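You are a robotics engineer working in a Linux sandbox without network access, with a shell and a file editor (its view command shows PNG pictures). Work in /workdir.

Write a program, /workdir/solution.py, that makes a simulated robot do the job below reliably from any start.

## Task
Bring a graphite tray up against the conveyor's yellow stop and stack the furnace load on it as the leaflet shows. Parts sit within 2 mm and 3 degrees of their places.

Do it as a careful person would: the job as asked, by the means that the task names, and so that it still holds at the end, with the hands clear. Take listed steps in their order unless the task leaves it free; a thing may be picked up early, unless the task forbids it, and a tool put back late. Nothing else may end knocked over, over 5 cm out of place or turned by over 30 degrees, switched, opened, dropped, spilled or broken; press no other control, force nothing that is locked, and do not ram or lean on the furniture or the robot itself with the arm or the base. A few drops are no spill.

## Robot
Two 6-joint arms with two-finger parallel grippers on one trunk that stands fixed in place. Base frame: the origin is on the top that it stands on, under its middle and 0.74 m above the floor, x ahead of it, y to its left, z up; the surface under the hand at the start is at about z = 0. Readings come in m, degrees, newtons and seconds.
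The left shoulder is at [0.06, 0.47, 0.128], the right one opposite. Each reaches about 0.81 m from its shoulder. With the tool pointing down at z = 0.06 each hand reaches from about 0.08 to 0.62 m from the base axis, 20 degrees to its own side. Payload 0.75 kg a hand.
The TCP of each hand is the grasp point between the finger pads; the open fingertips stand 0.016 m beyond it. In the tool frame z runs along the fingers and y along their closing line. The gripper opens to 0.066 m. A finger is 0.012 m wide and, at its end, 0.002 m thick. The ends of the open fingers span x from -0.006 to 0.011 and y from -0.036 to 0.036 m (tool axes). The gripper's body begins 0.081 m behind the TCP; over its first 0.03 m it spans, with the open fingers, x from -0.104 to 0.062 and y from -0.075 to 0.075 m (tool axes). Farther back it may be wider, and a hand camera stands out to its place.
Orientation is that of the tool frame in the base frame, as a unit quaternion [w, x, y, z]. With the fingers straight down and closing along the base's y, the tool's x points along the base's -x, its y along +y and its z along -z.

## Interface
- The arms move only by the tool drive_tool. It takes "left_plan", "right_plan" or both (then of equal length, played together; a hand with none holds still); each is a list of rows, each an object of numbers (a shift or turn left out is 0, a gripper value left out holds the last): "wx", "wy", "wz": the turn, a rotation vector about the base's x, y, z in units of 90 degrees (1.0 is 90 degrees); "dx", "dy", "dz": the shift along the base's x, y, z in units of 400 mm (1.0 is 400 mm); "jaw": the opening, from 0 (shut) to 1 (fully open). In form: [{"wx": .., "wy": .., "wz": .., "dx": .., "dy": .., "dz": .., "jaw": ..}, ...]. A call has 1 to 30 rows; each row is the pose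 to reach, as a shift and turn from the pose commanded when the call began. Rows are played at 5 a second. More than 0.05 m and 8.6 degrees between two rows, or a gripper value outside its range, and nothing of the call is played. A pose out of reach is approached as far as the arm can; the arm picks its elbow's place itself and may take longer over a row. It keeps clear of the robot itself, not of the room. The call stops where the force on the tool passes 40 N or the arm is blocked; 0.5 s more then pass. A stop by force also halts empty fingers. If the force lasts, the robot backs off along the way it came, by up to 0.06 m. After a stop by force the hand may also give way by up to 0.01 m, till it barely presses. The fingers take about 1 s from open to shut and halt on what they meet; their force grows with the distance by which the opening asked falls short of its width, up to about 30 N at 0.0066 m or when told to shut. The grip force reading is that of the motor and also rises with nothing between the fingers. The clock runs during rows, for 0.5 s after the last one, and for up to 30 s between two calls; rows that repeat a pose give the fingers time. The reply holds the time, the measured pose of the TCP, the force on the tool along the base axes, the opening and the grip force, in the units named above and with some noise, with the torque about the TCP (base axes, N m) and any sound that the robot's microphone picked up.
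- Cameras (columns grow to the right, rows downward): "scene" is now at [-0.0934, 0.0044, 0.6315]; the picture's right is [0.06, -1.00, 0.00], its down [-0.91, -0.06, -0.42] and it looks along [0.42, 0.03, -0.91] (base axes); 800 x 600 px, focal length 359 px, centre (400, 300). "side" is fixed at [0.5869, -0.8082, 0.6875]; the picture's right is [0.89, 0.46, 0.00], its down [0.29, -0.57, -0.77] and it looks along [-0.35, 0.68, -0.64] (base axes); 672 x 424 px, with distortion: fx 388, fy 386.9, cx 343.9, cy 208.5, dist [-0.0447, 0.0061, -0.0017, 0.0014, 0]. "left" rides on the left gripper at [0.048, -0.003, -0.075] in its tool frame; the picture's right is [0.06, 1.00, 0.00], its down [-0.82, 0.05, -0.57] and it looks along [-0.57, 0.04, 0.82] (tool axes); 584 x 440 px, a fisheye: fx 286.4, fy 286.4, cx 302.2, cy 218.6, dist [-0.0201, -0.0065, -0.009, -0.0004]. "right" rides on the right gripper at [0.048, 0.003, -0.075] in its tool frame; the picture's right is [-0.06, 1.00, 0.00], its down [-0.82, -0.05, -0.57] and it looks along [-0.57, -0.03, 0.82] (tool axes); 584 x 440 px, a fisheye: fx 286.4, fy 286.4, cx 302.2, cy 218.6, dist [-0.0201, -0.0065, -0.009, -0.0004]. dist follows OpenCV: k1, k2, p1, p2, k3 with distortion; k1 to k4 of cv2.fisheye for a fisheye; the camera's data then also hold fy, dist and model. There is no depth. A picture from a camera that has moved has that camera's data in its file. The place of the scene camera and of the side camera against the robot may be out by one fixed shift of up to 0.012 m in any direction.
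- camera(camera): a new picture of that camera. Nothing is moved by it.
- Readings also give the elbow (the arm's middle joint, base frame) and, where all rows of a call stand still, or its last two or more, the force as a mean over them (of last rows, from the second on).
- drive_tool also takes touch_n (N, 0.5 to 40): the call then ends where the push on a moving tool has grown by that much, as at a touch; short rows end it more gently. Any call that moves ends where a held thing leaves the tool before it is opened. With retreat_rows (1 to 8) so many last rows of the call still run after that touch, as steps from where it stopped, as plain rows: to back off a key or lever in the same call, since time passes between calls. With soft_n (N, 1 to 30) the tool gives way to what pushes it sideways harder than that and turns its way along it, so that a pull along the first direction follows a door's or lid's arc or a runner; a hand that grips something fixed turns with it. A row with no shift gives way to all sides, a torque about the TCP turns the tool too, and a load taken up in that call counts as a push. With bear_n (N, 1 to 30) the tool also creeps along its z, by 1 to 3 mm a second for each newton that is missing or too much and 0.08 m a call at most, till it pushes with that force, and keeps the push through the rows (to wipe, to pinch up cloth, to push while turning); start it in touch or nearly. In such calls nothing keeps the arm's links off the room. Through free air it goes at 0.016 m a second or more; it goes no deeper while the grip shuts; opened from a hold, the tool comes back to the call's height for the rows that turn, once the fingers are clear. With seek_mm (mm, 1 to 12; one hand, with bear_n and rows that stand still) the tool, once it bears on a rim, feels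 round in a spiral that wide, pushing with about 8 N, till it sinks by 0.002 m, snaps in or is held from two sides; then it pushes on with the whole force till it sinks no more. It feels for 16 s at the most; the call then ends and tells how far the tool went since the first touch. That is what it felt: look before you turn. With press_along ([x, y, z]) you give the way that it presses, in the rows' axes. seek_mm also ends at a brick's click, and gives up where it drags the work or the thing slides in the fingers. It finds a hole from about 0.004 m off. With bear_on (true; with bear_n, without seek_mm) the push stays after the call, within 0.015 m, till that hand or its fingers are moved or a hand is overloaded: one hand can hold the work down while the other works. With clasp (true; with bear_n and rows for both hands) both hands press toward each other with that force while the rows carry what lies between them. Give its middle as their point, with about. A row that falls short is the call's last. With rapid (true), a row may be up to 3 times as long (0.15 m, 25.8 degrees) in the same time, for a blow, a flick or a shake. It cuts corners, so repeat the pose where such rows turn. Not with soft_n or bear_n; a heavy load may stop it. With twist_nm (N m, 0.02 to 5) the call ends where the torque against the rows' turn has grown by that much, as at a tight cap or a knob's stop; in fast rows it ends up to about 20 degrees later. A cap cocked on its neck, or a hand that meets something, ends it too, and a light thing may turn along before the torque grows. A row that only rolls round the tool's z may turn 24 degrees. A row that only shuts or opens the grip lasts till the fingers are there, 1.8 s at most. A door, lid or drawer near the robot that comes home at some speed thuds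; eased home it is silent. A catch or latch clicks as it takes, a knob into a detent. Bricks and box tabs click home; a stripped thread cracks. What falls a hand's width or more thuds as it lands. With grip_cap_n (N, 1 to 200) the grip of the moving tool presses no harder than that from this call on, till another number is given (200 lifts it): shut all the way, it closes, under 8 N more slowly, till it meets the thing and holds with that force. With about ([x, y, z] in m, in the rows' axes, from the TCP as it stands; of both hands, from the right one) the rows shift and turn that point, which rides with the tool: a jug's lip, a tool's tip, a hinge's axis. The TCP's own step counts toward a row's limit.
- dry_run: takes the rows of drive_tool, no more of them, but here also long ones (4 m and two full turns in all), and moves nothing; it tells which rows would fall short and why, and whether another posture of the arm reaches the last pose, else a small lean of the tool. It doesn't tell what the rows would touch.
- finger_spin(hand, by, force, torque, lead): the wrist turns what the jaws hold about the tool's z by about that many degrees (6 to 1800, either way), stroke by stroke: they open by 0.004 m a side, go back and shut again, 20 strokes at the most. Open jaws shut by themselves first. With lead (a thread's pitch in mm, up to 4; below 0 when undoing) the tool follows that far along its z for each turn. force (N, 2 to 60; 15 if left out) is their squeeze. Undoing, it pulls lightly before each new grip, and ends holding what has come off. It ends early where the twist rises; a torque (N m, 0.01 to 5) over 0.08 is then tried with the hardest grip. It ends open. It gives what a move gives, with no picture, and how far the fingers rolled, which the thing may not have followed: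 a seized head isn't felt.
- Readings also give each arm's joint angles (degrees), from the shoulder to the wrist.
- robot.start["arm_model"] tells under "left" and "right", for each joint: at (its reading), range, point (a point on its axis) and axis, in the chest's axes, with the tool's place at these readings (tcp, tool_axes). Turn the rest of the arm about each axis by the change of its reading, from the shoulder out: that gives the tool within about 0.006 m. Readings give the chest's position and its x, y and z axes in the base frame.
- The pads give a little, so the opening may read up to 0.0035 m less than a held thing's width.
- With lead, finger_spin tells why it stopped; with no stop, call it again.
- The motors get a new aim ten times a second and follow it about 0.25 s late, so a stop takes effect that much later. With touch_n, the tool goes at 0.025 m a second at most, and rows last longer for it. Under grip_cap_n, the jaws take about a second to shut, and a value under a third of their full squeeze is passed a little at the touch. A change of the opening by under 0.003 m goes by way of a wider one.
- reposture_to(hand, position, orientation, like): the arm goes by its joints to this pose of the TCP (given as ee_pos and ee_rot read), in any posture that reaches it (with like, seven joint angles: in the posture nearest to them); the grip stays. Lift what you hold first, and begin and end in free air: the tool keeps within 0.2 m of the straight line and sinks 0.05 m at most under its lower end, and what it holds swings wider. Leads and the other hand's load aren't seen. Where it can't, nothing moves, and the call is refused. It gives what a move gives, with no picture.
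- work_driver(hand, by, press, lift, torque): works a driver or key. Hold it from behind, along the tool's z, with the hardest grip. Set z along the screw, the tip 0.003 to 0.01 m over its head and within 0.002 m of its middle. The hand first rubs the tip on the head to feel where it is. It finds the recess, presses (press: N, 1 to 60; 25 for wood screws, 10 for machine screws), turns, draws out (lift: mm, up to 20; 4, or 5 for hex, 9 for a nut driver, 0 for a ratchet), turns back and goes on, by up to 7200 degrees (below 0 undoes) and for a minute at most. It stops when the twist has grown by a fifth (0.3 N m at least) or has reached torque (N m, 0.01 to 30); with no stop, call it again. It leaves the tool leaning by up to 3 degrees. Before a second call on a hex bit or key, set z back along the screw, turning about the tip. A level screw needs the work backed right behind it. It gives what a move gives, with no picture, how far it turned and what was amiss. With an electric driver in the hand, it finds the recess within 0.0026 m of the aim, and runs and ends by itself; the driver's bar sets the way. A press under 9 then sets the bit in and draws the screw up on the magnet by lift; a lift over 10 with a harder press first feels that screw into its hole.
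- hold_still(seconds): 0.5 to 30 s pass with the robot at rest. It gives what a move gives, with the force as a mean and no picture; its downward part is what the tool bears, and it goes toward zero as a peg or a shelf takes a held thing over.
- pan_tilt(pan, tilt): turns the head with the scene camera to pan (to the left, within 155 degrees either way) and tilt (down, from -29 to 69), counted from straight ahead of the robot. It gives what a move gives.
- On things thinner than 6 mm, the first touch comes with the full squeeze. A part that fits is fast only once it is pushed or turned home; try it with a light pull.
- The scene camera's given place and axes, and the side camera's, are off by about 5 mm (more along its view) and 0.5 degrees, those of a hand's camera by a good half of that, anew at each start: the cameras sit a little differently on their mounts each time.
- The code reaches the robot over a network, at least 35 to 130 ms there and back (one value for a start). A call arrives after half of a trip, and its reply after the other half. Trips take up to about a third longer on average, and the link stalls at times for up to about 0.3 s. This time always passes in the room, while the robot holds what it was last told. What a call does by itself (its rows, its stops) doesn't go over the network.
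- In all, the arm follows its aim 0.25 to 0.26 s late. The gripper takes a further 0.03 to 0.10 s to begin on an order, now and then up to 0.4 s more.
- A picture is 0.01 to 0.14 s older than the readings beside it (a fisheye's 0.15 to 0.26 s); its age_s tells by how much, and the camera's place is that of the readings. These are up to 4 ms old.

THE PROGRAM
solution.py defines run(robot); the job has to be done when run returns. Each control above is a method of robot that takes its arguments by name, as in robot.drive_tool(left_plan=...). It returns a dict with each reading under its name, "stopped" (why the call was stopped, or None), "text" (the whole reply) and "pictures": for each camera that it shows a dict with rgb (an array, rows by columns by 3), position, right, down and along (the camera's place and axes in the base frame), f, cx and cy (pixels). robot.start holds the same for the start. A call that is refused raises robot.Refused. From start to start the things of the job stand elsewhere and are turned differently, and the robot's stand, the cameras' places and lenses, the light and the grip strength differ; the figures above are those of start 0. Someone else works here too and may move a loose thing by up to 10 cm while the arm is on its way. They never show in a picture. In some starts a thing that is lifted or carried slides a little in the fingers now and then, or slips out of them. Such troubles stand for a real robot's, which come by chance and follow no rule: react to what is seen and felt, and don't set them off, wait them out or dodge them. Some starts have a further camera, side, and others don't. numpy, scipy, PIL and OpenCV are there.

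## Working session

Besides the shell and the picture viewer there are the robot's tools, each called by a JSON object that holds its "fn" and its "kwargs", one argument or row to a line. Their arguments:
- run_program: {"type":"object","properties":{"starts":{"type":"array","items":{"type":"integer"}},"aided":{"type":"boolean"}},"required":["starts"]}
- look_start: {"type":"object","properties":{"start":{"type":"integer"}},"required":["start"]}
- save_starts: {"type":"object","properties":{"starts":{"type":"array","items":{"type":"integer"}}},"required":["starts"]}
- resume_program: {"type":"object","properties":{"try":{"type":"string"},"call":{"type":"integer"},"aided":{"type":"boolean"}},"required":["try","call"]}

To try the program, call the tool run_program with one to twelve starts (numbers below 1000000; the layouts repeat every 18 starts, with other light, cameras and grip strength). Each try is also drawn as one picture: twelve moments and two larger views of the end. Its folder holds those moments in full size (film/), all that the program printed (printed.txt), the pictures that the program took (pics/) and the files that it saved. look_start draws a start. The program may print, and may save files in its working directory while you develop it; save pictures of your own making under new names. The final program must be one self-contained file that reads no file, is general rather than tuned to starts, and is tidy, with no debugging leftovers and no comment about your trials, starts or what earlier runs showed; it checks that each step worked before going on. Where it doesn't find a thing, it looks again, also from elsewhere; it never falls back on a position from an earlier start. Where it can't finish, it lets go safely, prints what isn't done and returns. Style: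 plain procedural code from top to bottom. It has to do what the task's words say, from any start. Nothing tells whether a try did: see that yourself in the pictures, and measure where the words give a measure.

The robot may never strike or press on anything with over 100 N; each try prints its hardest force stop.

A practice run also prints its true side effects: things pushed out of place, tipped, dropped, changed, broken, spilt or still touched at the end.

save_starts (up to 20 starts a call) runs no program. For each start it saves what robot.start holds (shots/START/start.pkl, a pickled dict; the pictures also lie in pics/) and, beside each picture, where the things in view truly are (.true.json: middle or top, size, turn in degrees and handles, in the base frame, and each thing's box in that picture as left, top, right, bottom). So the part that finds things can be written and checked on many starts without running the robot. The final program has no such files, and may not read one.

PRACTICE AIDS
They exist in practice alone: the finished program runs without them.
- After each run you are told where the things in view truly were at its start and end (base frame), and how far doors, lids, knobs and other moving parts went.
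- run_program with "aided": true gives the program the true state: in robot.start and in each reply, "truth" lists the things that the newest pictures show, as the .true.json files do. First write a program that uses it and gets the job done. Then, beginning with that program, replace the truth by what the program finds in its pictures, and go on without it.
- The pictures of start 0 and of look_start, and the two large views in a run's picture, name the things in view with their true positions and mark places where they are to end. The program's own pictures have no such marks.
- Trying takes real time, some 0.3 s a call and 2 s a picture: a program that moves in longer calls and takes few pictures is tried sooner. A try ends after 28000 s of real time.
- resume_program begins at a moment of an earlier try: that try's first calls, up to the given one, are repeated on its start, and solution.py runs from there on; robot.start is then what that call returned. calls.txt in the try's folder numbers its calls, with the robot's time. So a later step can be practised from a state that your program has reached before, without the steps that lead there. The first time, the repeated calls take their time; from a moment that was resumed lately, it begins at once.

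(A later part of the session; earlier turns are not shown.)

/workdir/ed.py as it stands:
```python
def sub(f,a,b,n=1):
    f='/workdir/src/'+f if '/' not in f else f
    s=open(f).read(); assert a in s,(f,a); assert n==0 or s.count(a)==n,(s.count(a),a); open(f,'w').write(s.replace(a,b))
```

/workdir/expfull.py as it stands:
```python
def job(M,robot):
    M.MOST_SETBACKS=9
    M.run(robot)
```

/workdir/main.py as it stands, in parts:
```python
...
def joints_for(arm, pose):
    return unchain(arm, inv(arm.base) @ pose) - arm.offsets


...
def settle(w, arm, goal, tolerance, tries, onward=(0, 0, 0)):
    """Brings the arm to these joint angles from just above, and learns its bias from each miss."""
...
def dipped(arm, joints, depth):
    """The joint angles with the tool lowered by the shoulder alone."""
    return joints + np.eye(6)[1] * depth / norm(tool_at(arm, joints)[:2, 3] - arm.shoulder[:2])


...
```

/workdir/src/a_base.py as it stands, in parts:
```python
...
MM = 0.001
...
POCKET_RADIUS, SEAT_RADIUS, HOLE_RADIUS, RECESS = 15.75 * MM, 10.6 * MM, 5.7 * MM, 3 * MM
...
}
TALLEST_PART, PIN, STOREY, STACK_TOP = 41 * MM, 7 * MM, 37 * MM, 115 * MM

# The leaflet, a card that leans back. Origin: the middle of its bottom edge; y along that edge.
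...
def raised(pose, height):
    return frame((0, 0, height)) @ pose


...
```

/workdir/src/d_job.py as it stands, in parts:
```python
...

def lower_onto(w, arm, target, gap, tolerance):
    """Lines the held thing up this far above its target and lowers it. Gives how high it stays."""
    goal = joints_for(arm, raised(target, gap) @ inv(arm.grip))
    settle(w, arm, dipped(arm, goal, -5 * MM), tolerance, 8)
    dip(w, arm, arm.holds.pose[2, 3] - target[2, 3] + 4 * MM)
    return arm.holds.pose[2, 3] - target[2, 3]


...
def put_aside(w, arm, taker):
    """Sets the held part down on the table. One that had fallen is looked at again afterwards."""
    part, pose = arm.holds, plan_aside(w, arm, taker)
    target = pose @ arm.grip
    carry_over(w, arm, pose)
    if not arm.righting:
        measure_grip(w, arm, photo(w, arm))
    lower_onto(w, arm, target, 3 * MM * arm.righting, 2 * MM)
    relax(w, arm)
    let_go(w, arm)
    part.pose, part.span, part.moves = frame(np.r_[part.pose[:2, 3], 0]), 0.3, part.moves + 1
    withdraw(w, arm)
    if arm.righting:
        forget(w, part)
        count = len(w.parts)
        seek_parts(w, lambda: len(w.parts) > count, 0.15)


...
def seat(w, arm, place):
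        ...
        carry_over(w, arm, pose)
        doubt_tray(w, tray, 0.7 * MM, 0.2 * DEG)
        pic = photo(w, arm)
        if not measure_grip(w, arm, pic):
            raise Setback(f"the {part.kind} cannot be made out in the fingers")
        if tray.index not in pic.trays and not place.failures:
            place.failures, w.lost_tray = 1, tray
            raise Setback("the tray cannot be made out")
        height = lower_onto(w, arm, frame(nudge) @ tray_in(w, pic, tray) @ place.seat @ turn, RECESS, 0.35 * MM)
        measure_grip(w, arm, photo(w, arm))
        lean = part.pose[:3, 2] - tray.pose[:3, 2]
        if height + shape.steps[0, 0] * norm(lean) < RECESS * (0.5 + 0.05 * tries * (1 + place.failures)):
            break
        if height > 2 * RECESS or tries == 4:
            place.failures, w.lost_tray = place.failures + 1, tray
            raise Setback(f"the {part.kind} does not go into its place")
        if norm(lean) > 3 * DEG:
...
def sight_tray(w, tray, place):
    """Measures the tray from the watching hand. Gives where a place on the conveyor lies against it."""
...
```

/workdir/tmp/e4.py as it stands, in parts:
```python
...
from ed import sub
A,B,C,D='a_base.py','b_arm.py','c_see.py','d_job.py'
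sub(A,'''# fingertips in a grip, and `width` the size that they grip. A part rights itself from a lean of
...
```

```bash
cd /workdir; sed -n 351,700p src/d_job.py; cat hooks.py ed.py tmp/chk.py
```

```text
            seek_parts(w, lambda: not lacking_kinds(w), 0.2)
        elif len(leans) > 1 and min(leans) > limit and np.median(leans) > limit + 0.8 * DEG:
            place.done, place.reseatings = False, place.reseatings + 1


def fill(w, place):
    """Takes a part to the place, or else does what has to come first: clears the conveyor of strays,
    finds a part, stands it up, hands it on to the other arm, or moves its neighbours."""
    if move_aside(w, [part for part in loose_parts(w) if centre_of(part)[2] > BELT_TOP]):
        return
    parts = [place.part] if place.part else [part for part in loose_parts(w) if part.kind == place.kind]
    if not parts:
        for part in loose_parts(w):
            part.span = np.inf
        if not seek_parts(w, lambda: any(part.kind == place.kind for part in loose_parts(w))):
            raise Setback(f"a {place.kind} is missing")
        return
    upright = [part for part in parts if not fallen(part)]
    costs = [release_costs(w, arm, place.kind, place.tray.pose @ place.seat) for arm in w.arms]
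    taker = min(w.arms, key=lambda arm: costs[arm.index].min())
    direct, arm, part = best_grip(w, upright, costs, per_move=0)
    if direct < best_grip(w, upright)[0] + costs[taker.index].min() + 3:
        pick(w, arm, part, costs[arm.index])
        seat(w, arm, place)
    elif np.isinf(costs[taker.index].min()):
        raise Setback(f"the place of a {place.kind} cannot be reached")
    elif not move_aside(w, upright, taker) and not move_aside(w, parts, taker):
        if not move_aside(w, [other for other in loose_parts(w) if any(norm(centre_of(other) - centre_of(part)) < 0.1 for part in parts)]):
            for part in [] if place.part else parts:
                forget(w, part)
            raise Setback(f"no {place.kind} can be gripped")


def load(w, places):
    """Fills the places in their order, and ends with a look that finds them all right."""
    for _ in range(4):
        for place in places:
            for _ in range(8):
                if not place.done:
                    fill(w, place)
            if not place.done:
                raise Setback(f"a {place.kind} could not be placed")
        inspect(w, places)
        if all(place.done for place in places):
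            return
    raise Setback("the parts do not stay in their places")


# ---------------------------------------------------------------- the trays
# The left hand carries them. It sees little past its load, so the right hand's camera guides it.

def on_belt(along):
    """A tray's place in the middle of the belt, in the conveyor's frame."""
    return frame((0, along, BELT_TOP + TRAY_THICK))


def tray_error(target, tray):
    """How far the tray's worst corner is from its place: across the belt, along it, and in height."""
    corners = np.c_[SEATS, np.zeros(4)]
    return np.abs(carry(inv(target) @ tray.pose, corners) - corners).max(0)


def stand_watch(w, along, height):
    """Sets the right hand where it sees the stop and is out of the left hand's way."""
    right = w.arms[1]
    goal = joints_for(right, w.conveyor @ frame((0, along, height)) @ pointing(-90 * DEG, -42 * DEG))
    if np.abs(right.joints - goal).max() > 3 * DEG:
        go(w, right, goal, FULL_OPENING)


def sight_tray(w, tray, place):
    """Measures the tray from the watching hand. Gives where a place on the conveyor lies against it."""
    pic = photo(w, w.arms[1])
    if tray.index not in pic.trays:
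        w.lost_tray = None if tray.held else tray
        raise Setback("the tray cannot be made out")
    return tray.pose @ inv(pic.trays[tray.index]) @ pic.conveyor @ place


def take_tray(w, tray):
    """Grips a tray across the middle of its handle, after a last look at whether it is still there."""
    left, grip = w.arms[0], raised(pointing(-90 * DEG, 0.0), 6 * MM) @ frame((-TIP_X, 0, -TIP_Z))
    for _ in range(3):
        stand_watch(w, -0.065, 0.155)
        photo(w, w.arms[1])
        travel(w, left, joints_for(left, backed_off(tray.pose @ grip)), FULL_OPENING)
        doubt_tray(w, tray, 3 * MM, DEG, MM, 0.5 * DEG)
        pic = photo(w, left)
        if tray.index in pic.trays:
            break
        refind_tray(w, tray)
    else:
        raise Setback("the tray cannot be made out")
    set_jaws(w, left, 2 * HANDLE_X + 18 * MM)
    w.lost_tray = tray
    descend(w, left, pic.trays[tray.index] @ grip)
    doubt_tray(w, tray, 1.5 * MM, 0.5 * DEG)
    if tray.index not in photo(w, left).trays:
        raise Setback("the tray is no longer where it was")
    left.unloaded = left.bias
    close_on(w, left, tray, 2 * HANDLE_X - 4 * MM, 2 * HANDLE_X + 3 * MM)
    w.lost_tray = None
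    guide(w, raised(tray.pose, 18 * MM), 4 * MM)


def guide(w, pose, stride=8 * MM):
    """Takes the held tray straight to this pose, learning how far its weight bends the arm."""
    left = w.arms[0]
    goal = joints_for(left, pose @ inv(left.grip))
    drive(w, left, np.vstack([straight(left, tool_at(left), tool_at(left, goal), stride), goal]))
    learn_bias(left, goal, 0.7)


def carry_tray(w, tray, place, height):
    """Brings the held tray, level and clear of all below it, to at least this height above a place."""
    target = w.conveyor @ place
    level = max(carry(tray.pose, thing_points("tray"))[:, 2].max() + 22 * MM, target[2, 3] + height)
    guide(w, frame(np.r_[tray.pose[:2, 3], level], turn_of(target)), 4 * MM)
    guide(w, frame(np.r_[target[:2, 3], level], turn_of(target)))


def release_tray(w, tray):
    left = w.arms[0]
    relax(w, left)
    let_go(w, left, 24 * MM)
    left.bias = left.unloaded
    withdraw(w, left)
    doubt_tray(w, tray, 2 * MM, DEG, 2 * MM, DEG)
    for arm in w.arms[::-1]:
        photo(w, arm)


def set_on_belt(w, tray):
    """Sets the held tray down: the lower one just short of the stop, the upper one at the far end."""
    place = on_belt(TRAY_Y + 7 * MM if tray is w.lower else BELT_END - TRAY_Y - 25 * MM)
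    carry_tray(w, tray, place, 22 * MM)
    guide(w, raised(w.conveyor @ place, 22 * MM), 4 * MM)
    pic = photo(w, w.arms[1])
    lower_onto(w, w.arms[0], (pic.conveyor if tray.index in pic.trays else w.conveyor) @ place, 5 * MM, 0.6 * MM)
    release_tray(w, tray)


def push_tray(w, tray, way):
    """Pushes the tray by its handle with the shut fingertips, step by step: across the belt to its
    middle, or along it until it stands still under a firm push."""
    left, direction = w.arms[0], w.conveyor[:3, :3] @ way
    contact = carry(tray.pose, -way * (HANDLE_X + 6 * MM, HANDLE_Y + 6 * MM, 0) + (0, 0, 9 * MM))
    pose = frame(contact) @ pointing(np.arctan2(direction[1], direction[0]), 20 * DEG) @ frame((2.4 * MM, 0, -TIP_Z))
    if np.isinf(strain(left, joints_for(left, pose))):
        raise Setback("the tray cannot be pushed")
    travel(w, left, joints_for(left, backed_off(pose)), 0)
    descend(w, left, pose)
    step, remaining = 5 * MM, np.inf
    for _ in range(40):
        drive(w, left, straight(left, pose, frame(step * direction) @ pose, 2.5 * MM))
        pose, before = frame(step * direction) @ pose, remaining
        force = -direction @ left.reading["left_ft_force"]
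        doubt_tray(w, tray, max(step, 2 * MM), 0.7 * DEG)
        remaining = -(inv(sight_tray(w, tray, on_belt(TRAY_Y))) @ tray.pose)[:3, 3] @ way
        blocked = force > (15 if before - remaining < 0.4 * MM else 24) or (pose - tool_at(left))[:3, 3] @ direction > 20 * MM
        if blocked or way[0] and remaining < 0.5 * MM:
            break
        step = np.clip(remaining, (1 if way[0] else 2.5) * MM, 8 * MM)
    here = tool_at(left)
    drive(w, left, straight(left, here, frame(-6 * MM * direction) @ here, 3 * MM))
    withdraw(w, left)


def square_up(w):
    """Makes the lower tray lie in the middle of the belt and against the stop."""
    tray = w.lower
    stand_watch(w, -0.005, 0.165)
    for pushes in range(6):
        doubt_tray(w, tray, 2 * MM, 0.7 * DEG)
        across, gap = (inv(sight_tray(w, tray, on_belt(TRAY_Y))) @ tray.pose)[:2, 3]
        if abs(across) > (1 + 0.15 * pushes) * MM and gap < 10 * MM:
            push_tray(w, tray, np.array([-np.sign(across), 0, 0]))
        elif gap > (0.7 + 0.25 * pushes) * MM:
            push_tray(w, tray, np.array([0, -1, 0]))
        else:
            return
    raise Setback("the tray does not lie against the stop")


def bring_to_stop(w):
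    error = tray_error(w.conveyor @ on_belt(TRAY_Y), w.lower)
    if error[1] > 15 * MM or error[2] > 3 * MM:
        take_tray(w, w.lower)
        set_on_belt(w, w.lower)
    square_up(w)


def stack_tray(w):
    """Lowers the upper tray onto the posts, so that their pins come up through its corner holes."""
    tray, place = w.upper, inv(w.conveyor) @ raised(w.lower.pose, STOREY)
    take_tray(w, tray)
    carry_tray(w, tray, place, 32 * MM)
    for _ in range(4):
        guide(w, raised(sight_tray(w, tray, place), 20 * MM), 4 * MM)
        lower_onto(w, w.arms[0], sight_tray(w, tray, place), PIN, 0.6 * MM)
        if tray_error(sight_tray(w, tray, place), tray)[2] < 2.5 * MM:
            break
    release_tray(w, tray)
    if not is_stacked(w):
        raise Setback("the upper tray does not sit on the posts")


def is_stacked(w):
    return (tray_error(raised(w.lower.pose, STOREY), w.upper) < (4 * MM, 4 * MM, 3 * MM)).all()


# ---------------------------------------------------------------- the job

def new_world(robot):
    start = robot.start
    w = Record(robot=robot, arms=[new_arm(start, "left", 0), new_arm(start, "right", 1)], trays=[], parts=[], reserved=[],
               conveyor=frame((0, 0, -1)), card=frame((0, 0, -1)), doubt=np.eye(51) * 1e-10,
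               begun=False, upset=False, setbacks=0, last_seen=None, lost_tray=None)
    mast = hull(np.vstack([hoop(0.035, 0, 8) + end for end in ((0, 0, 0.1), (-0.12, 0, 0.6))]))
    w.fixtures = [box(LIMIT_AHEAD, 2, -2, 2, 0, 2), box(-2, 2, LIMIT_LEFT, 2, 0.06, 2), drum(0.055, 0, 0.06), drum(0.042, 0, 0.14), mast]
    for arm in w.arms:
        w.fixtures += placed(frame(arm.shoulder * (1, 1, 0)), [drum(0.105, 0, 0.02), drum(0.075, 0, 0.18)])
        renew_doubt(w, 18 * arm.index, arm_doubt())
    return w


def get_bearings(w):
    """Finds the conveyor, the trays and the leaflet, and calibrates both arms."""
    left, right = w.arms
    for arm in w.arms:
        park(w, arm)
    w.trays = []
    find_conveyor(w)
    pics = calibrate(w, left, [(0.04, 0.28, 0, -7), (0.06, 0.21, 50, -7), (0.08, 0.21, -40, 7), (0.3, 0.24, 30, -22), (0.5, 0.24, -60, -15)])
    pics += calibrate(w, right, [(0.04, 0.28, 0, -7), (0.06, 0.21, -50, -7), (0.08, 0.21, 40, 7), (0.0, 0.19, 90, -15)])
    for arm in (right, left):
        pics.append(look_at(w, [arm], carry(w.card, (0.03, 0, 0.1)), 0.3, -heading_to(arm, w.card[:3, 3]), 22 * DEG))
        if find_card(w, [pic for pic in pics if pic and pic.fitted]):
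            break
    if len(w.trays) < 2:
        raise Setback("the two trays were not found")
    w.lower, w.upper = sorted(w.trays, key=lambda tray: norm(tray.pose[:2, 3] - w.conveyor[:2, 3]))


def survey(w):
    w.last_seen = carry(w.conveyor, (0, -0.1, 0))
    seek_parts(w, lambda: not lacking_kinds(w))
    w.begun = True


def build_storey(w, places):
    """Loads the lower tray and sets the upper one on it. That goes back to the belt if it lies askew."""
    if is_stacked(w):
        return
    if tray_error(w.conveyor @ on_belt(along_belt(w, w.upper.pose)), w.upper)[2] > 5 * MM:
        take_tray(w, w.upper)
        set_on_belt(w, w.upper)
    load(w, places)
    make_room(w)
    square_up(w)
    stack_tray(w)


def stack_stands(w):
    """A last look: whether the upper tray still lies level above the place at the stop."""
    stand_watch(w, -0.065, 0.155)
    doubt_tray(w, w.upper, 2 * MM, 0.7 * DEG, MM, 0.5 * DEG)
    return (tray_error(sight_tray(w, w.upper, raised(on_belt(TRAY_Y), STOREY)), w.upper) < (4 * MM, 3 * MM, 3 * MM)).all()


def recover(w):
    """After a setback: empties the hands, draws them clear, and looks for whatever has gone astray."""
    for arm in w.arms:
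        thing = arm.holds
        if has_slipped(arm):
            arm.holds, thing.held = None, False
            if thing.kind == "tray":
                w.lost_tray, arm.bias = thing, arm.unloaded
            else:
                forget(w, thing)
        elif thing and thing.kind == "tray":
            set_on_belt(w, thing)
        if clearance(tool_at(arm), moving_points(arm, arm.opening), obstacles(w) + [loose_parts_layer()]) < 10 * MM:
            withdraw(w, arm)
        if arm.holds:
            put_aside(w, arm, w.arms[1])
    if w.lost_tray:
        refind_tray(w, w.lost_tray)
        w.lost_tray = None
    if w.begun:
        seek_parts(w, lambda: not lacking_kinds(w), 0.2)


def attempt(w, step, *arguments):
    """Does a step, and after a setback recovers and does what is left of it."""
    while True:
        try:
            if w.upset:
                recover(w)
                w.upset = False
            return step(w, *arguments)
        except (Setback, w.robot.Refused) as setback:
            print(f"Setback: {setback}.")
            w.upset, w.setbacks = True, w.setbacks + 1
            if w.setbacks > MOST_SETBACKS:
                raise Setback(setback) from None


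def clear_hands(w):
    """Sets down whatever is still held and parks both arms."""
    for arm in w.arms:
        for _ in range(3):
            try:
                if has_slipped(arm):
                    let_go(w, arm)
                elif arm.holds and arm.holds.kind == "tray":
                    set_on_belt(w, arm.holds)
                elif arm.holds:
                    put_aside(w, arm, arm)
                park(w, arm)
                break
            except (Setback, w.robot.Refused) as setback:
                print(f"Setback: {setback}.")


def run(robot):
    w = new_world(robot)
    to_do = ["bringing a tray to the stop", "loading the rings", "setting the posts and the second tray",
             "loading the bushes", "leaving the stack against the stop"]
    try:
        attempt(w, get_bearings)
        attempt(w, survey)
        attempt(w, make_room)
        attempt(w, bring_to_stop)
        to_do.pop(0)
        rings = places_on(w.lower, "ring")
        attempt(w, load, rings)
        to_do.pop(0)
        attempt(w, build_storey, rings + places_on(w.lower, "post"))
        to_do.pop(0)
        attempt(w, load, places_on(w.upper, "bush"))
        to_do.pop(0)
        if attempt(w, stack_stands):
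            to_do.pop(0)
    except Setback as setback:
        print(f"Giving up: {setback}.")
    clear_hands(w)
    print("Not done: " + "; ".join(to_do) + "." if to_do else "The load is stacked against the stop.")
"""Development prints, patched over the program's functions."""
import numpy as np, time
np.set_printoptions(suppress=True,precision=2,linewidth=200)
def install(M,robot):
    def wrap(name,after,before=None):
        f=getattr(M,name,None)
        if f is None: return
        def g(*a,**k):
            try: before and before(*a,**k)
            except Exception as e: print('hook',name,repr(e))
            r=f(*a,**k)
            try: after and after(r,*a,**k)
            except Exception as e: print('hook',name,repr(e))
            return r
        setattr(M,name,g)
    def P(*a): print(f'[{robot.n} {robot.t:.0f}s]',*a,flush=True)
    M.P=P; D=np.degrees; mm=lambda p:p[:3,3]*1000
    def truth(name,near):
        c=[t for t in (robot.truth or []) if name in t['name']]
        if not c: return None
        t=min(c,key=lambda t:np.linalg.norm(np.array(t['centre'])-near[:3]))
        return ([round(1000*v) for v in t['centre']],t['tilt'],t['yaw']) if np.hypot(*(np.array(t['centre'][:2])-near[:2]))<0.03 else None
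    M.truth=truth
    def desc(p): return f"{p.kind}({','.join(str(round(v*1000)) for v in M.centre_of(p))} lean {D(M.lean_of(p.pose)):.0f} to {D(np.arctan2(p.pose[1,2],p.pose[0,2])):.0f})"
    M.desc=desc
    def ph(pic,w,arm):
        pic.n=robot.n
        P('photo',arm.name,pic.fitted,'off',(M.carry(w.conveyor@M.inv(pic.conveyor),M.tool_at(arm)[:3,3])*1000-mm(M.tool_at(arm))).round(1) if pic.fitted else '',pic.matched/(pic.shown+1e-9),pic.shown.astype(int),{k:(mm(M.inv(pic.conveyor)@v),D(M.turn_of(M.inv(pic.conveyor)@v))) for k,v in pic.trays.items()}.__repr__().replace('array','')) if hasattr(pic,'matched') else P('photo',arm.name)
    wrap('photo',ph)
    def cal(r,w,arm,v): P('CAL',arm.name,[int(100*p.matched[0]/p.shown[0]) for p in r],D(arm.offsets),'mount',mm(arm.mount),'base',(M.carry(arm.base,arm.shoulder)-arm.shoulder)*1000,D(M.turn_of(arm.base)))
    wrap('calibrate',cal)
    wrap('find_conveyor',lambda r,w:P('conveyor',mm(w.conveyor),D(M.turn_of(w.conveyor))))
    wrap('find_card',lambda r,w,p:P('card',r,mm(w.card),D(M.turn_of(w.card))))
    wrap('note_parts',lambda r,w,p:P('parts',len(w.parts),''.join(sorted(q.kind[0] for q in M.loose_parts(w))),*[f'ODD {desc(q)} {truth(q.kind,M.centre_of(q))}' for q in M.loose_parts(w) if M.fallen(q) or q.pose[2,3]>.02]))
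    def tv(r,w,arm,goal,o=None): P('travel',arm.name,mm(M.tool_at(arm,goal)),'q',D(goal).round(),'miss',D(arm.joints-goal))
    wrap('travel',tv)
    n0=[0]
    def st0(*a,**k): n0[0]=robot.n
    def st(r,w,arm,goal,*a,**k): P('settle',robot.n-n0[0],'miss',mm(M.tool_at(arm))-mm(M.tool_at(arm,goal)),'bias',D(arm.bias))
    wrap('settle',st,st0)
    wrap('descend',lambda r,w,arm,pose,*a:P('descend miss',mm(M.tool_at(arm))-mm(pose),D(M.turn_of(M.tool_at(arm)@M.inv(pose))),'tilt',round(180-D(M.lean_of(pose)))))
    wrap('close_on',lambda r,w,arm,t,*a:P('CLOSED',t.kind,round(arm.opening*1000,1),'grip',mm(arm.grip),arm.grip[:3,2]))
    wrap('pick',None,lambda w,arm,part,*a:P('PICK',arm.name,desc(part),truth(part.kind,M.centre_of(part))))
    wrap('measure_grip',lambda r,w,arm,pic:P('inhand',r,mm(arm.grip),D(arm.grip[:2,2]),'grasp',mm(arm.grasp)))
    def lo(r,w,arm,target,*a):
        P('LOWERED',arm.holds.kind,mm(arm.holds.pose)-mm(target),'lean',D(arm.holds.pose[:2,2]),'tool',round(180-D(M.lean_of(M.tool_at(arm)))),'F',arm.reading[arm.name+'_ft_force'])
    wrap('lower_onto',lo)
    def sp(f,w,pic,place):
        if f.clear: P('  sight',place.kind,mm(place.seat)[:2],f'pic {pic.n} sight {f.sight:.2f} match {f.match:.2f} lean {D(f.lean):.1f}','T' if f.telling else '',truth(place.kind,mm(place.tray.pose@place.seat)/1000+(0,0,.01)))
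    wrap('sight_place',sp)
    wrap('guide',lambda r,w,p,*a:P('guided',mm(w.arms[0].holds.pose)-mm(p),D(M.turn_of(w.arms[0].holds.pose@M.inv(p))),'bias',D(w.arms[0].bias)))
    wrap('sight_tray',lambda r,w,t,p:P('SIGHT',mm(M.inv(r)@t.pose),D(M.turn_of(M.inv(r)@t.pose)),'tool',mm(M.tool_at(w.arms[0])),'F',w.arms[0].reading['left_ft_force'],truth('tray',t.pose[:3,3])))
    wrap('release_tray',lambda r,w,t:P('TRAY SET',mm(M.inv(w.conveyor)@t.pose),D(M.turn_of(M.inv(w.conveyor)@t.pose)),truth('tray',t.pose[:3,3])))
    wrap('refind_tray',lambda r,w,t:P('REFOUND',mm(t.pose),D(M.turn_of(t.pose)),truth('tray',t.pose[:3,3])))
    wrap('push_tray',None,lambda w,t,way:P('PUSH',way))
    oft=M.fit_thing
    def ft(w,pic,kind,pose,*a):
        r=oft(w,pic,kind,pose,*a)
        if __import__('sys')._getframe(1).f_code.co_name=='descend': P('  last look',f'{r.sight:.2f} {r.match:.2f}',mm(r.pose)-mm(pose))
        return r
    M.fit_thing=ft
    wrap('put_aside',lambda r,w,arm,t:P('ASIDE'))
    wrap('recover',lambda r,w:P('RECOVERED',len(w.parts)))
    wrap('inspect',lambda r,w,p:P('INSPECTED',[q.done for q in p]),lambda w,p:P('INSPECT'))
    wrap('survey',lambda r,w:P('SURVEY',len(w.parts),''.join(sorted(q.kind[0] for q in w.parts))))
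    for s in ('make_room','square_up','stack_tray'): wrap(s,None,lambda w,s=s:P(s.upper()))
def sub(f,a,b,n=1):
    f='/workdir/src/'+f if '/' not in f else f
    s=open(f).read(); assert a in s,(f,a); assert n==0 or s.count(a)==n,(s.count(a),a); open(f,'w').write(s.replace(a,b))
# final true offsets (mm) from an aided run's last sightings
import sys,pickle,numpy as np
np.set_printoptions(suppress=True,precision=2,linewidth=200)
P=np.array([(x,y) for y in (58,0,-58) for x in (48,-48)]); S=np.array([(x,y) for y in (104,-104) for x in (66,-66)])
A={k:[] for k in ('ring','post','upper','bush','bushL')}
for run in sys.argv[1:]:
    f=open(run+'/calls.pkl','rb'); seen=[]
    while True:
        try: n,kw,r=pickle.load(f)
        except Exception: break
        if r.get('truth'): seen.append(r['truth'])
    T=[t for s in seen for t in s]
    def last(name,xyz,tol=6):
        c=[t for t in T if name in t['name'] and np.abs(np.array(t['centre'])*1000-xyz).max()<tol]
        return c[-1] if c else None
    y0=min((29,79,-21),key=lambda y:last('tray',(300,y,98)) is None)
    lo,up=last('tray',(300,y0,60)),last('tray',(300,y0,98))
    if not up: print(run,'no stack'); continue
    c=lambda t:np.array(t['centre'][:2])*1000; bad=[]
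    def offs(name,base,pts,z):
        out=[]
        for p in pts:
            t=last(name,np.r_[c(base)+p,z])
            if t is None: bad.append(name+' unseen'); continue
            if t['tilt'] or round(t['centre'][2]*1000)!=z: bad.append((name,t['tilt'],t['centre']))
            out.append(c(t)-c(base)-p)
        return np.array(out)
    o=dict(ring=offs('ring',lo,P,57),post=offs('post',lo,S,70),upper=offs('tray',lo,[(0,0)],98),bush=offs('bush',up,P,99)); o['bushL']=o['bush']+o['upper']
    for k in o: A[k]+=list(o[k])
    print(run[5:],'lower',c(lo)-(300,y0),*[f'{k} {v.mean(0)}' for k,v in o.items()],'max',np.linalg.norm(o['bushL'],axis=1).max().round(1),bad)
for k,v in A.items(): print(k,np.mean(v,0),np.std(v,0))
```

```bash
cd /workdir; for r in runs/016_start* runs/017_start*; do echo == $r; awk '/STACK_TRAY/{f=1} f&&/SIGHT|LOWERED|TRAY SET|Setback|settle/{print} /TRAY SET/{f=0}' $r/log.txt | tail -6 | cut -c1-200; done; python3 tmp/chk.py runs/016_start* runs/017_start*
```

```text
== runs/016_start37
[373 760s] SIGHT [ 1.94  0.29 28.2 ] [ 0.76 -0.25  0.14] tool [294.11  26.24 139.38] F [-5.0, 8.3, -7.5] ([300, 29, 125], 1, -90.0)
[375 762s] SIGHT [-0.41 -0.07 15.53] [0.46 0.42 0.09] tool [291.94  26.28 126.92] F [4.4, -8.7, -3.2] ([298, 29, 112], 0, -90.0)
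[378 771s] settle 3 miss [ 0.03  0.34 -0.02] bias [ 0.04 -1.32 -0.83 -0.09  0.1   0.14]
[379 773s] LOWERED tray [-0.48  0.91  0.79] lean [ 0.27 -0.13] tool 1 F [-3.6, 6.0, 2.9]
[380 773s] SIGHT [-0.13  1.18  0.05] [-0.12  0.23 -0.18] tool [291.86  27.25 112.18] F [-3.6, 6.0, 2.9] ([298, 30, 98], 0, -90.0)
[385 779s] TRAY SET [ -1.76 123.61  90.81] [ 0.36  0.02 -0.25] ([298, 30, 98], 0, -90.0)
== runs/016_start38
== runs/016_start39
[394 806s] SIGHT [-0.24  0.38 28.33] [0.45 0.05 0.32] tool [300.5   27.07 140.42] F [-4.3, 9.1, -7.8] ([298, 30, 126], 0, -90.0)
[396 808s] SIGHT [ 1.98 -0.72 21.89] [-0.23  0.03  0.1 ] tool [302.87  26.31 133.87] F [2.8, -5.4, -2.1] ([300, 29, 118], 0, -90.0)
[398 815s] settle 2 miss [ 0.1   0.51 -1.47] bias [-0.06 -1.4  -0.59  0.13  0.03  0.12]
[399 817s] LOWERED tray [-0.65  0.8   0.44] lean [-0.11 -0.41] tool 1 F [-4.0, 8.3, 0.2]
[400 817s] SIGHT [-0.21  0.81 -0.37] [-0.14  0.07 -0.14] tool [300.36  27.36 112.39] F [-4.0, 8.3, 0.2] ([298, 30, 98], 0, -90.0)
[405 822s] TRAY SET [ -1.43 123.76  89.82] [-0.04  0.1  -0.43] ([298, 30, 98], 0, -90.0)
== runs/016_start40
[411 859s] SIGHT [-0.68  0.88 27.58] [ 0.75 -0.11  0.05] tool [303.4   77.29 138.17] F [-4.3, 5.8, -6.7] ([299, 80, 124], 1, -90.0)
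[413 861s] SIGHT [ 0.46 -1.24 19.32] [-0.    0.04  0.18] tool [304.78  75.73 129.71] F [-0.4, -0.3, -1.8] ([300, 78, 116], 0, -90.0)
[414 864s] settle 1 miss [-0.46 -0.21 -0.01] bias [-0.   -1.09 -0.86 -0.14  0.16  0.21]
[415 866s] LOWERED tray [-0.62  0.16  0.88] lean [ 0.4  -0.38] tool 1 F [-4.7, 7.1, 3.0]
[416 866s] SIGHT [-0.3   0.59 -0.26] [-0.06  0.1  -0.06] tool [303.86  76.83 111.28] F [-4.7, 7.1, 3.0] ([299, 80, 98], 0, -90.0)
[421 872s] TRAY SET [ -0.47 123.55  90.6 ] [ 0.27  0.03 -0.27] ([299, 80, 98], 0, -90.0)
== runs/016_start41
[399 810s] SIGHT [-0.38 -0.7   1.14] [0.27 0.48 0.1 ] tool [296.05 -25.26 110.24] F [3.1, -5.5, 6.6] ([299, -22, 99], 1, -90.0)
[401 814s] SIGHT [-2.26 -1.93 24.5 ] [-0.81 -0.25 -0.09] tool [294.69 -25.97 133.05] F [0.0, 2.9, -7.8] ([297, -23, 122], 1, -90.0)
[403 820s] settle 2 miss [-0.23 -0.44 -0.34] bias [-0.04 -1.77 -0.36  0.02 -0.3  -0.07]
[404 822s] LOWERED tray [ 0.04  0.48 -0.13] lean [ 0.23 -0.35] tool 2 F [-5.1, 10.2, -4.0]
[405 822s] SIGHT [0.64 0.   1.4 ] [0.13 0.   0.02] tool [297.11 -24.03 108.45] F [-5.1, 10.2, -4.0] ([300, -21, 98], 0, -90.0)
[410 828s] TRAY SET [ -0.18 122.99  90.97] [ 0.36 -0.01  0.  ] ([300, -21, 98], 0, -90.0)
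== runs/016_start43
[377 781s] SIGHT [ 1.09  0.89 29.02] [ 0.23 -0.57  0.4 ] tool [295.25  28.08 140.92] F [-4.7, 8.6, -7.4] ([301, 30, 126], 1, -90.0)
[379 783s] SIGHT [ 0.3  -1.24 20.39] [ 0.06 -0.22 -0.26] tool [294.76  26.15 132.19] F [1.0, -0.8, -2.1] ([301, 28, 117], 0, -90.0)
[380 786s] settle 1 miss [-0.06  0.54 -2.21] bias [ 0.17 -1.4  -0.72 -0.24  0.05  0.19]
[381 788s] LOWERED tray [-0.09  0.5   6.34] lean [-0.44 -0.09] tool 1 F [-4.1, 9.8, 5.4]
[382 788s] SIGHT [-0.02  0.36  0.78] [ 0.13  0.2  -0.11] tool [294.66  27.99 118.15] F [-4.1, 9.8, 5.4] ([300, 29, 98], 0, -90.0)
[387 794s] TRAY SET [  0.34 123.08  90.97] [ 0.25  0.17 -0.15] ([300, 29, 98], 0, -90.0)
== runs/017_start38
[396 844s] SIGHT [-0.41  1.55 27.03] [ 1.02 -0.    0.47] tool [300.61  28.51 139.11] F [-4.6, 8.2, -6.7] ([299, 31, 124], 1, -90.0)
[398 846s] SIGHT [ 0.02  0.17 17.88] [ 0.57 -0.24 -0.08] tool [300.98  27.57 129.65] F [3.3, -7.4, -3.7] ([300, 29, 115], 1, -90.0)
[400 852s] settle 2 miss [-0.52  0.    0.45] bias [ 0.02 -1.32 -0.97 -0.07  0.22 -0.06]
[401 854s] LOWERED tray [-0.37  0.22  0.94] lean [ 0.36 -0.19] tool 1 F [-5.4, 9.7, 2.9]
[402 854s] SIGHT [-0.46  0.42  0.16] [-0.    0.3   0.07] tool [300.82  27.57 112.72] F [-5.4, 9.7, 2.9] ([299, 29, 98], 0, -90.0)
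[407 860s] TRAY SET [  0.11 123.31  90.67] [ 0.41  0.26 -0.16] ([299, 29, 98], 0, -90.0)
== runs/017_start42
[360 772s] SIGHT [ 0.29  0.88 26.24] [ 0.72 -0.09  0.39] tool [299.03  77.59 137.49] F [-3.2, 6.8, -7.4] ([300, 80, 123], 1, -90.0)
[362 774s] SIGHT [ 1.37 -0.13 19.99] [-0.07 -0.14 -0.28] tool [300.08  76.93 131.3 ] F [3.3, -4.8, -4.2] ([301, 79, 117], 0, -91.0)
[363 777s] settle 1 miss [-0.12 -0.05 -1.37] bias [ 0.07 -1.07 -0.84 -0.11  0.06 -0.05]
[364 779s] LOWERED tray [-0.36  0.63  0.31] lean [ 0.63 -0.17] tool 1 F [-3.1, 5.5, 0.8]
[365 779s] SIGHT [-0.49  0.26  1.23] [0.28 0.17 0.3 ] tool [298.62  77.26 111.61] F [-3.1, 5.5, 0.8] ([300, 79, 98], 0, -90.0)
[370 785s] TRAY SET [ -0.01 123.27  90.99] [ 0.43  0.15 -0.32] ([300, 80, 98], 0, -90.0)
== runs/017_start44
[470 1065s] SIGHT [0.18 0.82 1.26] [0.36 0.31 0.28] tool [297.27  26.47 111.27] F [0.4, -1.0, 3.6] ([299, 30, 98], 0, -90.0)
[472 1068s] SIGHT [ 0.25  0.91 15.93] [0.55 0.62 0.  ] tool [296.77  26.57 125.98] F [0.6, 0.1, -8.4] ([299, 30, 112], 1, -90.0)
[475 1077s] settle 3 miss [-0.13 -0.21 -0.88] bias [ 0.   -1.58 -0.41 -0.13 -0.02  0.19]
[476 1079s] LOWERED tray [-0.04  1.35  1.31] lean [0.06 0.13] tool 2 F [-4.2, 7.1, -1.3]
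[477 1079s] SIGHT [-0.14  1.23  0.52] [0.07 0.2  0.02] tool [296.58  26.88 111.37] F [-4.2, 7.1, -1.3] ([299, 31, 98], 0, -90.0)
[482 1085s] TRAY SET [ -0.95 124.    89.98] [-0.02  0.15 -0.21] ([299, 30, 98], 0, -90.0)
== runs/017_start45
[341 690s] SIGHT [-0.34  0.87 26.66] [0.62 0.49 0.08] tool [298.48  28.24 139.02] F [-5.2, 8.3, -8.1] ([299, 29, 124], 1, -90.0)
[343 692s] SIGHT [ 0.82 -0.93 17.3 ] [ 0.18 -0.06 -0.03] tool [299.33  26.54 129.05] F [3.4, -6.2, -3.4] ([301, 28, 114], 0, -90.0)
[345 698s] settle 2 miss [ 0.24  0.62 -0.85] bias [-0.03 -1.34 -0.66  0.02 -0.03 -0.18]
[346 700s] LOWERED tray [0.31 0.16 0.9 ] lean [ 0.59 -0.03] tool 1 F [-3.0, 5.6, 0.5]
[347 700s] SIGHT [-0.33 -0.16  1.56] [0.1  0.25 0.56] tool [298.93  27.51 112.67] F [-3.0, 5.6, 0.5] ([300, 29, 98], 0, -90.0)
[352 706s] TRAY SET [ -0.14 122.56  90.98] [ 0.48  0.17 -0.02] ([300, 29, 98], 0, -90.0)
== runs/017_start46
[380 810s] SIGHT [ 1.04  1.26 26.49] [ 0.67 -0.03  0.02] tool [302.72  77.89 137.84] F [-4.2, 6.4, -7.1] ([301, 80, 124], 1, -90.0)
[382 812s] SIGHT [ 0.4  -1.3  21.94] [ 0.02  0.04 -0.18] tool [301.84  75.58 133.48] F [2.8, -4.0, -2.8] ([300, 78, 119], 0, -90.0)
[384 818s] settle 2 miss [ 0.19 -0.23 -0.82] bias [ 0.1  -1.24 -0.6  -0.13  0.02 -0.04]
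[385 821s] LOWERED tray [-0.16  0.61  0.32] lean [ 0.48 -0.27] tool 1 F [-2.5, 4.2, 2.3]
[386 821s] SIGHT [-0.2   0.38  1.19] [0.31 0.4  0.17] tool [301.34  77.14 111.84] F [-2.5, 4.2, 2.3] ([299, 80, 98], 0, -90.0)
[391 826s] TRAY SET [ -0.51 123.86  91.22] [ 0.36  0.16 -0.02] ([299, 80, 98], 0, -90.0)
== runs/017_start47
[386 818s] SIGHT [ 2.06  1.37 28.32] [0.44 0.08 0.15] tool [304.08  26.48 138.72] F [-4.9, 10.5, -8.2] ([301, 30, 125], 0, -90.0)
[388 820s] SIGHT [ 0.4  -0.54 19.12] [0.07 0.04 0.02] tool [302.49  24.98 129.8 ] F [2.9, -4.7, -5.0] ([300, 29, 116], 0, -90.0)
[390 826s] settle 2 miss [-0.   -0.23  1.05] bias [ 0.04 -1.38 -0.82 -0.06  0.07  0.07]
[391 829s] LOWERED tray [-0.03 -0.7   0.81] lean [ 0.06 -0.25] tool 1 F [-1.2, 3.3, 3.7]
[392 829s] SIGHT [-0.11 -0.75  0.4 ] [-0.13  0.21 -0.1 ] tool [302.1   24.7  111.47] F [-1.2, 3.3, 3.7] ([299, 28, 98], 0, -90.0)
[397 834s] TRAY SET [ -0.88 122.44  90.77] [ 0.49  0.17 -0.25] ([299, 28, 98], 0, -90.0)
== runs/017_start48
[369 760s] SIGHT [ 3.43  2.45 25.93] [0.82 0.45 0.13] tool [306.73  25.37 136.85] F [-4.2, 8.9, -7.3] ([302, 31, 123], 1, -90.0)
[371 762s] SIGHT [ 0.41 -0.2  15.45] [0.6  0.18 0.21] tool [303.58  23.06 126.  ] F [5.8, -9.4, -3.4] ([299, 29, 112], 0, -90.0)
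[372 765s] settle 1 miss [0.1  0.18 1.17] bias [ 0.18 -1.59 -0.54 -0.16 -0.13  0.32]
[373 767s] LOWERED tray [-0.28  0.89  0.95] lean [-0.06 -0.11] tool 1 F [-0.7, 1.3, 4.1]
[374 767s] SIGHT [-0.03  1.03  0.69] [ 0.13  0.18 -0.2 ] tool [303.05  24.13 111.51] F [-0.7, 1.3, 4.1] ([299, 30, 98], 0, -90.0)
[379 773s] TRAY SET [ -0.97 123.76  90.99] [ 0.27  0.07 -0.2 ] ([299, 30, 98], 0, -90.0)
== runs/017_start49
[457 943s] SIGHT [ 0.1   1.44 26.58] [0.32 0.08 0.25] tool [295.79  31.02 138.39] F [-5.2, 9.4, -8.8] ([299, 30, 123], 0, -90.0)
[459 945s] SIGHT [ 0.55 -1.36 20.39] [-0.02  0.03 -0.01] tool [296.07  28.44 132.17] F [0.5, -0.8, -2.2] ([300, 27, 117], 0, -90.0)
[461 951s] settle 2 miss [-0.14 -0.47 -0.56] bias [ 0.03 -1.46 -0.37 -0.   -0.16  0.23]
[462 954s] LOWERED tray [-0.51  0.51  0.64] lean [ 0.25 -0.2 ] tool 1 F [-4.5, 7.1, 2.2]
[463 954s] SIGHT [-0.59  0.29  0.68] [0.04 0.09 0.2 ] tool [295.17  29.99 112.41] F [-4.5, 7.1, 2.2] ([299, 29, 98], 0, -90.0)
[468 959s] TRAY SET [ -1.21 122.81  90.31] [0.16 0.16 0.34] ([299, 29, 98], 0, -90.0)
016_start37 lower [-1.  0.] ring [-0.33 -0.17] post [-1.   0.5] upper [-1.  1.] bush [-0.17 -0.17] bushL [-1.17  0.83] max 3.0 ['post unseen', 'post unseen']
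runs/016_start38 no stack
016_start39 lower [-2.  0.] ring [0.67 1.  ] post [0. 1.] upper [0. 1.] bush [-0.17  0.17] bushL [-0.17  1.17] max 3.0 ['post unseen', 'post unseen']
016_start40 lower [-1.  0.] ring [1.  0.5] post [1.  0.5] upper [0. 1.] bush [-0.33 -0.17] bushL [-0.33  0.83] max 2.0 ['post unseen', 'post unseen']
016_start41 lower [0. 0.] ring [-0.17  0.33] post [0. 1.] upper [0. 0.] bush [0.5 1. ] bushL [0.5 1. ] max 1.4 ['post unseen', 'post unseen']
016_start43 lower [0. 0.] ring [0.67 0.33] post [0.5 0. ] upper [1. 1.] bush [-0.5   0.17] bushL [0.5  1.17] max 2.8 ['post unseen', 'post unseen']
017_start38 lower [0. 0.] ring [0.17 0.5 ] post [-0.5  0. ] upper [-1.  0.] bush [0.17 0.5 ] bushL [-0.83  0.5 ] max 2.2 ['post unseen', 'post unseen']
017_start42 lower [0. 0.] ring [0.   0.17] post [0. 1.] upper [0. 1.] bush [-0.83 -0.5 ] bushL [-0.83  0.5 ] max 2.2 ['post unseen', 'post unseen']
017_start44 lower [0. 0.] ring [-0.33  0.17] post [-0.5  1. ] upper [-1.  2.] bush [ 0.   -0.33] bushL [-1.    1.67] max 2.8 ['post unseen', 'post unseen']
017_start45 lower [-1.  1.] ring [ 0.83 -1.17] post [ 0.5 -0.5] upper [ 1. -1.] bush [-1.17 -0.5 ] bushL [-0.17 -1.5 ] max 3.2 ['post unseen', 'post unseen']
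017_start46 lower [0. 0.] ring [-0.17  1.  ] post [-0.5  1. ] upper [-1.  2.] bush [-0.17  0.33] bushL [-1.17  2.33] max 3.6 ['post unseen', 'post unseen']
017_start47 lower [-1.  0.] ring [0.67 0.  ] post [-0.5  0. ] upper [ 0. -1.] bush [-0.17  0.  ] bushL [-0.17 -1.  ] max 2.2 ['post unseen', 'post unseen']
017_start48 lower [-1.  0.] ring [0.33 0.67] post [-0.5  1. ] upper [0. 1.] bush [-0.67  0.  ] bushL [-0.67  1.  ] max 2.8 ['post unseen', 'post unseen']
017_start49 lower [-1.  1.] ring [ 0.17 -1.17] post [ 0.   -0.33] upper [ 0. -1.] bush [-0.33 -0.17] bushL [-0.33 -1.17] max 2.0 ['post unseen']
ring [0.27 0.17] [0.69 0.93]
post [-0.11  0.44] [0.68 0.63]
upper [-0.15  0.54] [0.66 1.01]
bush [-0.29  0.03] [0.79 0.89]
bushL [-0.45  0.56] [0.86 1.35]
```

```bash
cd /workdir; grep -n -B14 -A6 "does not sit" runs/017_start49/log.txt | cut -c1-260; grep -h "SIGHT" runs/01[67]_start*/log.txt | grep ", 98\], 0" | cut -c1-70 | tail -50
```

```text
410-[388 794s] guided [-1.35 -0.07 -0.2 ] [ 0.26  0.07 -0.48] bias [ 0.14 -0.75 -0.74 -0.05 -0.08 -0.  ]
411-[390 806s] guided [-0.11  0.82 -5.68] [0.82 0.55 0.14] bias [ 0.09 -1.3  -0.58  0.02 -0.37  0.04]
412-[391 806s] photo right True off [-0.8  1.5  1.3] [0.96 0.76 0.86] [120  77 261] {1: (([  0.3 , 124.67, 116.01]), ([0.79, 0.62, 0.74]))}
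413-[391 806s] SIGHT [ 0.86  2.4  26.2 ] [0.79 0.39 0.49] tool [296.58  31.44 138.15] F [-5.1, 9.8, -6.2] ([300, 31, 123], 1, -89.0)
414-[392 808s] guided [ 0.2  -1.13 -4.57] [-0.11 -0.01  0.13] bias [ 0.1  -1.48 -0.9   0.05  0.19  0.14]
415-[393 808s] photo right True off [-0.8  1.5  1.5] [0.97 0.76 0.86] [107  77 275] {1: (([ -0.43, 120.88, 105.34]), ([-0.04,  0.23,  0.34]))}
416-[393 808s] SIGHT [ 0.16 -1.39 15.52] [-0.04  0.    0.09] tool [295.85  28.17 127.39] F [5.5, -9.8, -4.1] ([299, 27, 113], 0, -90.0)
417-[395 814s] settle 2 miss [-0.12  0.24  0.48] bias [ 0.01 -1.37 -0.66  0.02  0.06  0.02]
418-[396 816s] LOWERED tray [0.41 0.79 0.48] lean [ 0.21 -0.38] tool 1 F [-3.5, 7.0, 1.1]
419-[397 816s] photo right True off [-0.5  1.1  1.9] [0.87 0.76 0.84] [167  77 278] {1: (([ -0.54, 122.93,  90.81]), ([0.28, 0.39, 0.29]))}
420-[397 816s] SIGHT [0.11 0.66 0.99] [0.28 0.16 0.05] tool [296.25  30.02 112.34] F [-3.5, 7.0, 1.1] ([299, 29, 98], 0, -90.0)
421-[401 822s] photo right True off [-0.2  1.   1.8] [0.87 0.77 0.84] [168  77 277] {1: (([ -0.5 , 122.94,  90.82]), ([0.33, 0.53, 0.38]))}
422-[402 822s] photo left True off [0.3 0.4 1.2] [0.82 0.82 0.84] [ 92  76 201] {1: (([ -0.2 , 123.26,  91.62]), ([ 0.69, -0.01,  0.11]))}
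423-[402 822s] TRAY SET [ -0.3  123.14  91.51] [0.69 0.02 0.1 ] ([299, 29, 98], 0, -90.0)
424:Setback: the upper tray does not sit on the posts.
425-[402 822s] RECOVERED 16
426-[403 822s] photo right True off [-0.1  0.8  1.7] [0.86 0.77 0.83] [170  77 278] {1: (([ -0.34, 122.98,  91.37]), ([0.68, 0.16, 0.14]))}
427-[404 824s] travel left [296.98  29.52 163.4 ] q [-62. -48.  46.  -1.  92.  26.] miss [-0.11  0.47  0.04  0.11 -0.13 -0.04]
428-[405 824s] photo left True off [0.5 2.1 1.8] [0.91 0.77 0.85] [110  76 268] {1: (([ -0.21, 124.79,  92.61]), ([ 0.46, -0.05,  0.19]))}
429-[408 832s] settle 2 miss [-0.4   0.03  0.96] bias [-0.01 -0.98 -0.34  0.01 -0.05  0.04]
430-[410 836s] descend miss [-0.    0.35 -0.63] [-0.14 -0.17  0.1 ] tilt 0
[380 773s] SIGHT [-0.13  1.18  0.05] [-0.12  0.23 -0.18] tool [291.86 
[400 817s] SIGHT [-0.21  0.81 -0.37] [-0.14  0.07 -0.14] tool [300.36 
[416 866s] SIGHT [-0.3   0.59 -0.26] [-0.06  0.1  -0.06] tool [303.86 
[405 822s] SIGHT [0.64 0.   1.4 ] [0.13 0.   0.02] tool [297.11 -24.03
[382 788s] SIGHT [-0.02  0.36  0.78] [ 0.13  0.2  -0.11] tool [294.66 
[402 854s] SIGHT [-0.46  0.42  0.16] [-0.    0.3   0.07] tool [300.82 
[600 1291s] SIGHT [-0.17  0.58  0.76] [ 0.38 -0.19 -0.27] tool [338.96
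[365 779s] SIGHT [-0.49  0.26  1.23] [0.28 0.17 0.3 ] tool [298.62  77
[516 1102s] SIGHT [-0.78  0.38  1.24] [ 0.3   0.07 -0.18] tool [339.44
[462 1054s] SIGHT [ 0.89 -0.57  2.99] [ 0.62 -0.23  0.35] tool [297.37
[463 1054s] SIGHT [ 0.89 -0.73  3.67] [ 0.89 -0.23  0.33] tool [297.37
[469 1065s] SIGHT [0.21 0.84 1.41] [0.42 0.35 0.26] tool [297.27  26.4
[470 1065s] SIGHT [0.18 0.82 1.26] [0.36 0.31 0.28] tool [297.27  26.4
[477 1079s] SIGHT [-0.14  1.23  0.52] [0.07 0.2  0.02] tool [296.58  2
[637 1407s] SIGHT [-1.39  1.74  0.44] [ 0.31 -0.25 -0.29] tool [341.47
[347 700s] SIGHT [-0.33 -0.16  1.56] [0.1  0.25 0.56] tool [298.93  27
[505 1036s] SIGHT [-0.62 -0.41  1.39] [ 0.34  0.03 -0.02] tool [337.79
[386 821s] SIGHT [-0.2   0.38  1.19] [0.31 0.4  0.17] tool [301.34  77
[590 1260s] SIGHT [-1.34  1.61  1.4 ] [0.4  0.14 0.3 ] tool [338.88 46
[392 829s] SIGHT [-0.11 -0.75  0.4 ] [-0.13  0.21 -0.1 ] tool [302.1  
[559 1180s] SIGHT [-0.68 -0.75  0.19] [-0.05  0.17 -0.34] tool [337.76
[374 767s] SIGHT [-0.03  1.03  0.69] [ 0.13  0.18 -0.2 ] tool [303.05 
[521 1064s] SIGHT [-1.28  0.72  0.54] [ 0.2  -0.09 -0.12] tool [338.6 
[397 816s] SIGHT [0.11 0.66 0.99] [0.28 0.16 0.05] tool [296.25  30.02
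[463 954s] SIGHT [-0.59  0.29  0.68] [0.04 0.09 0.2 ] tool [295.17  29
[618 1276s] SIGHT [-1.24  0.2   0.43] [0.07 0.34 0.49] tool [339.17 46
```

```bash
cd /workdir; cat > tmp/e9.py <<'E'
import sys; sys.path.insert(0,'/workdir')
from ed import sub
sub('d_job.py','''def lower_onto(w, arm, target, gap, tolerance):
    """Lines the held thing up this far above its target and lowers it. Gives how high it stays."""
    goal = joints_for(arm, raised(target, gap) @ inv(arm.grip))
    settle(w, arm, dipped(arm, goal, -5 * MM), tolerance, 8)
''','''def lower_onto(w, arm, target, gap, run_up, tolerance):
    """Lowers the held thing onto its target, along an arc that is in line with it `gap` above it and
    begins `run_up` higher still. Gives how high the thing stays."""
    goal = joints_for(arm, raised(target, gap) @ inv(arm.grip))
    settle(w, arm, dipped(arm, goal, -run_up), tolerance, 8)
''')
sub('d_job.py','lower_onto(w, arm, target, 3 * MM * arm.righting, 2 * MM)','lower_onto(w, arm, target, 3 * MM * arm.righting, 5 * MM, 2 * MM)')
sub('d_job.py','@ place.seat @ turn, RECESS, 0.35 * MM)','@ place.seat @ turn, RECESS, 5 * MM, 0.35 * MM)')
sub('d_job.py','else w.conveyor) @ place, 5 * MM, 0.6 * MM)','else w.conveyor) @ place, 0, 10 * MM, 0.6 * MM)')
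sub('d_job.py','sight_tray(w, tray, place), PIN, 0.6 * MM)','sight_tray(w, tray, place), 0, PIN + 5 * MM, 0.5 * MM)')
sub('d_job.py','tray)[2] < 2.5 * MM:','tray)[2] < ON_A_PIN:')
sub('d_job.py','< (4 * MM, 4 * MM, 3 * MM)).all()','< (4 * MM, 4 * MM, ON_A_PIN)).all()')
sub('d_job.py','< (4 * MM, 3 * MM, 3 * MM)).all()','< (4 * MM, 3.5 * MM, ON_A_PIN)).all()')
sub('a_base.py','''TALLEST_PART, PIN, STOREY, STACK_TOP = 41 * MM, 7 * MM, 37 * MM, 115 * MM
''','''TALLEST_PART, STOREY, STACK_TOP = 41 * MM, 37 * MM, 115 * MM

# The height of a post's pin, and the least by which a tray that is caught on one stays too high.
PIN, ON_A_PIN = 7 * MM, 4.5 * MM
''')
E
python3 tmp/e9.py && sh mk.sh expfull.py && awk 'length>130{print FILENAME": "FNR": "length}' src/*.py
```

```text
src/a_base.py: 48: 136
src/c_see.py: 84: 131
src/c_see.py: 223: 133
src/c_see.py: 263: 133
src/c_see.py: 264: 137
src/c_see.py: 286: 137
src/c_see.py: 353: 135
src/c_see.py: 362: 133
src/c_see.py: 420: 138
src/c_see.py: 449: 132
src/c_see.py: 512: 145
src/c_see.py: 516: 135
src/c_see.py: 619: 142
src/c_see.py: 640: 131
src/c_see.py: 672: 139
src/c_see.py: 696: 131
src/d_job.py: 21: 132
src/d_job.py: 26: 136
src/d_job.py: 40: 134
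src/d_job.py: 96: 139
src/d_job.py: 269: 136
src/d_job.py: 379: 139
src/d_job.py: 571: 137
src/d_job.py: 585: 141
```

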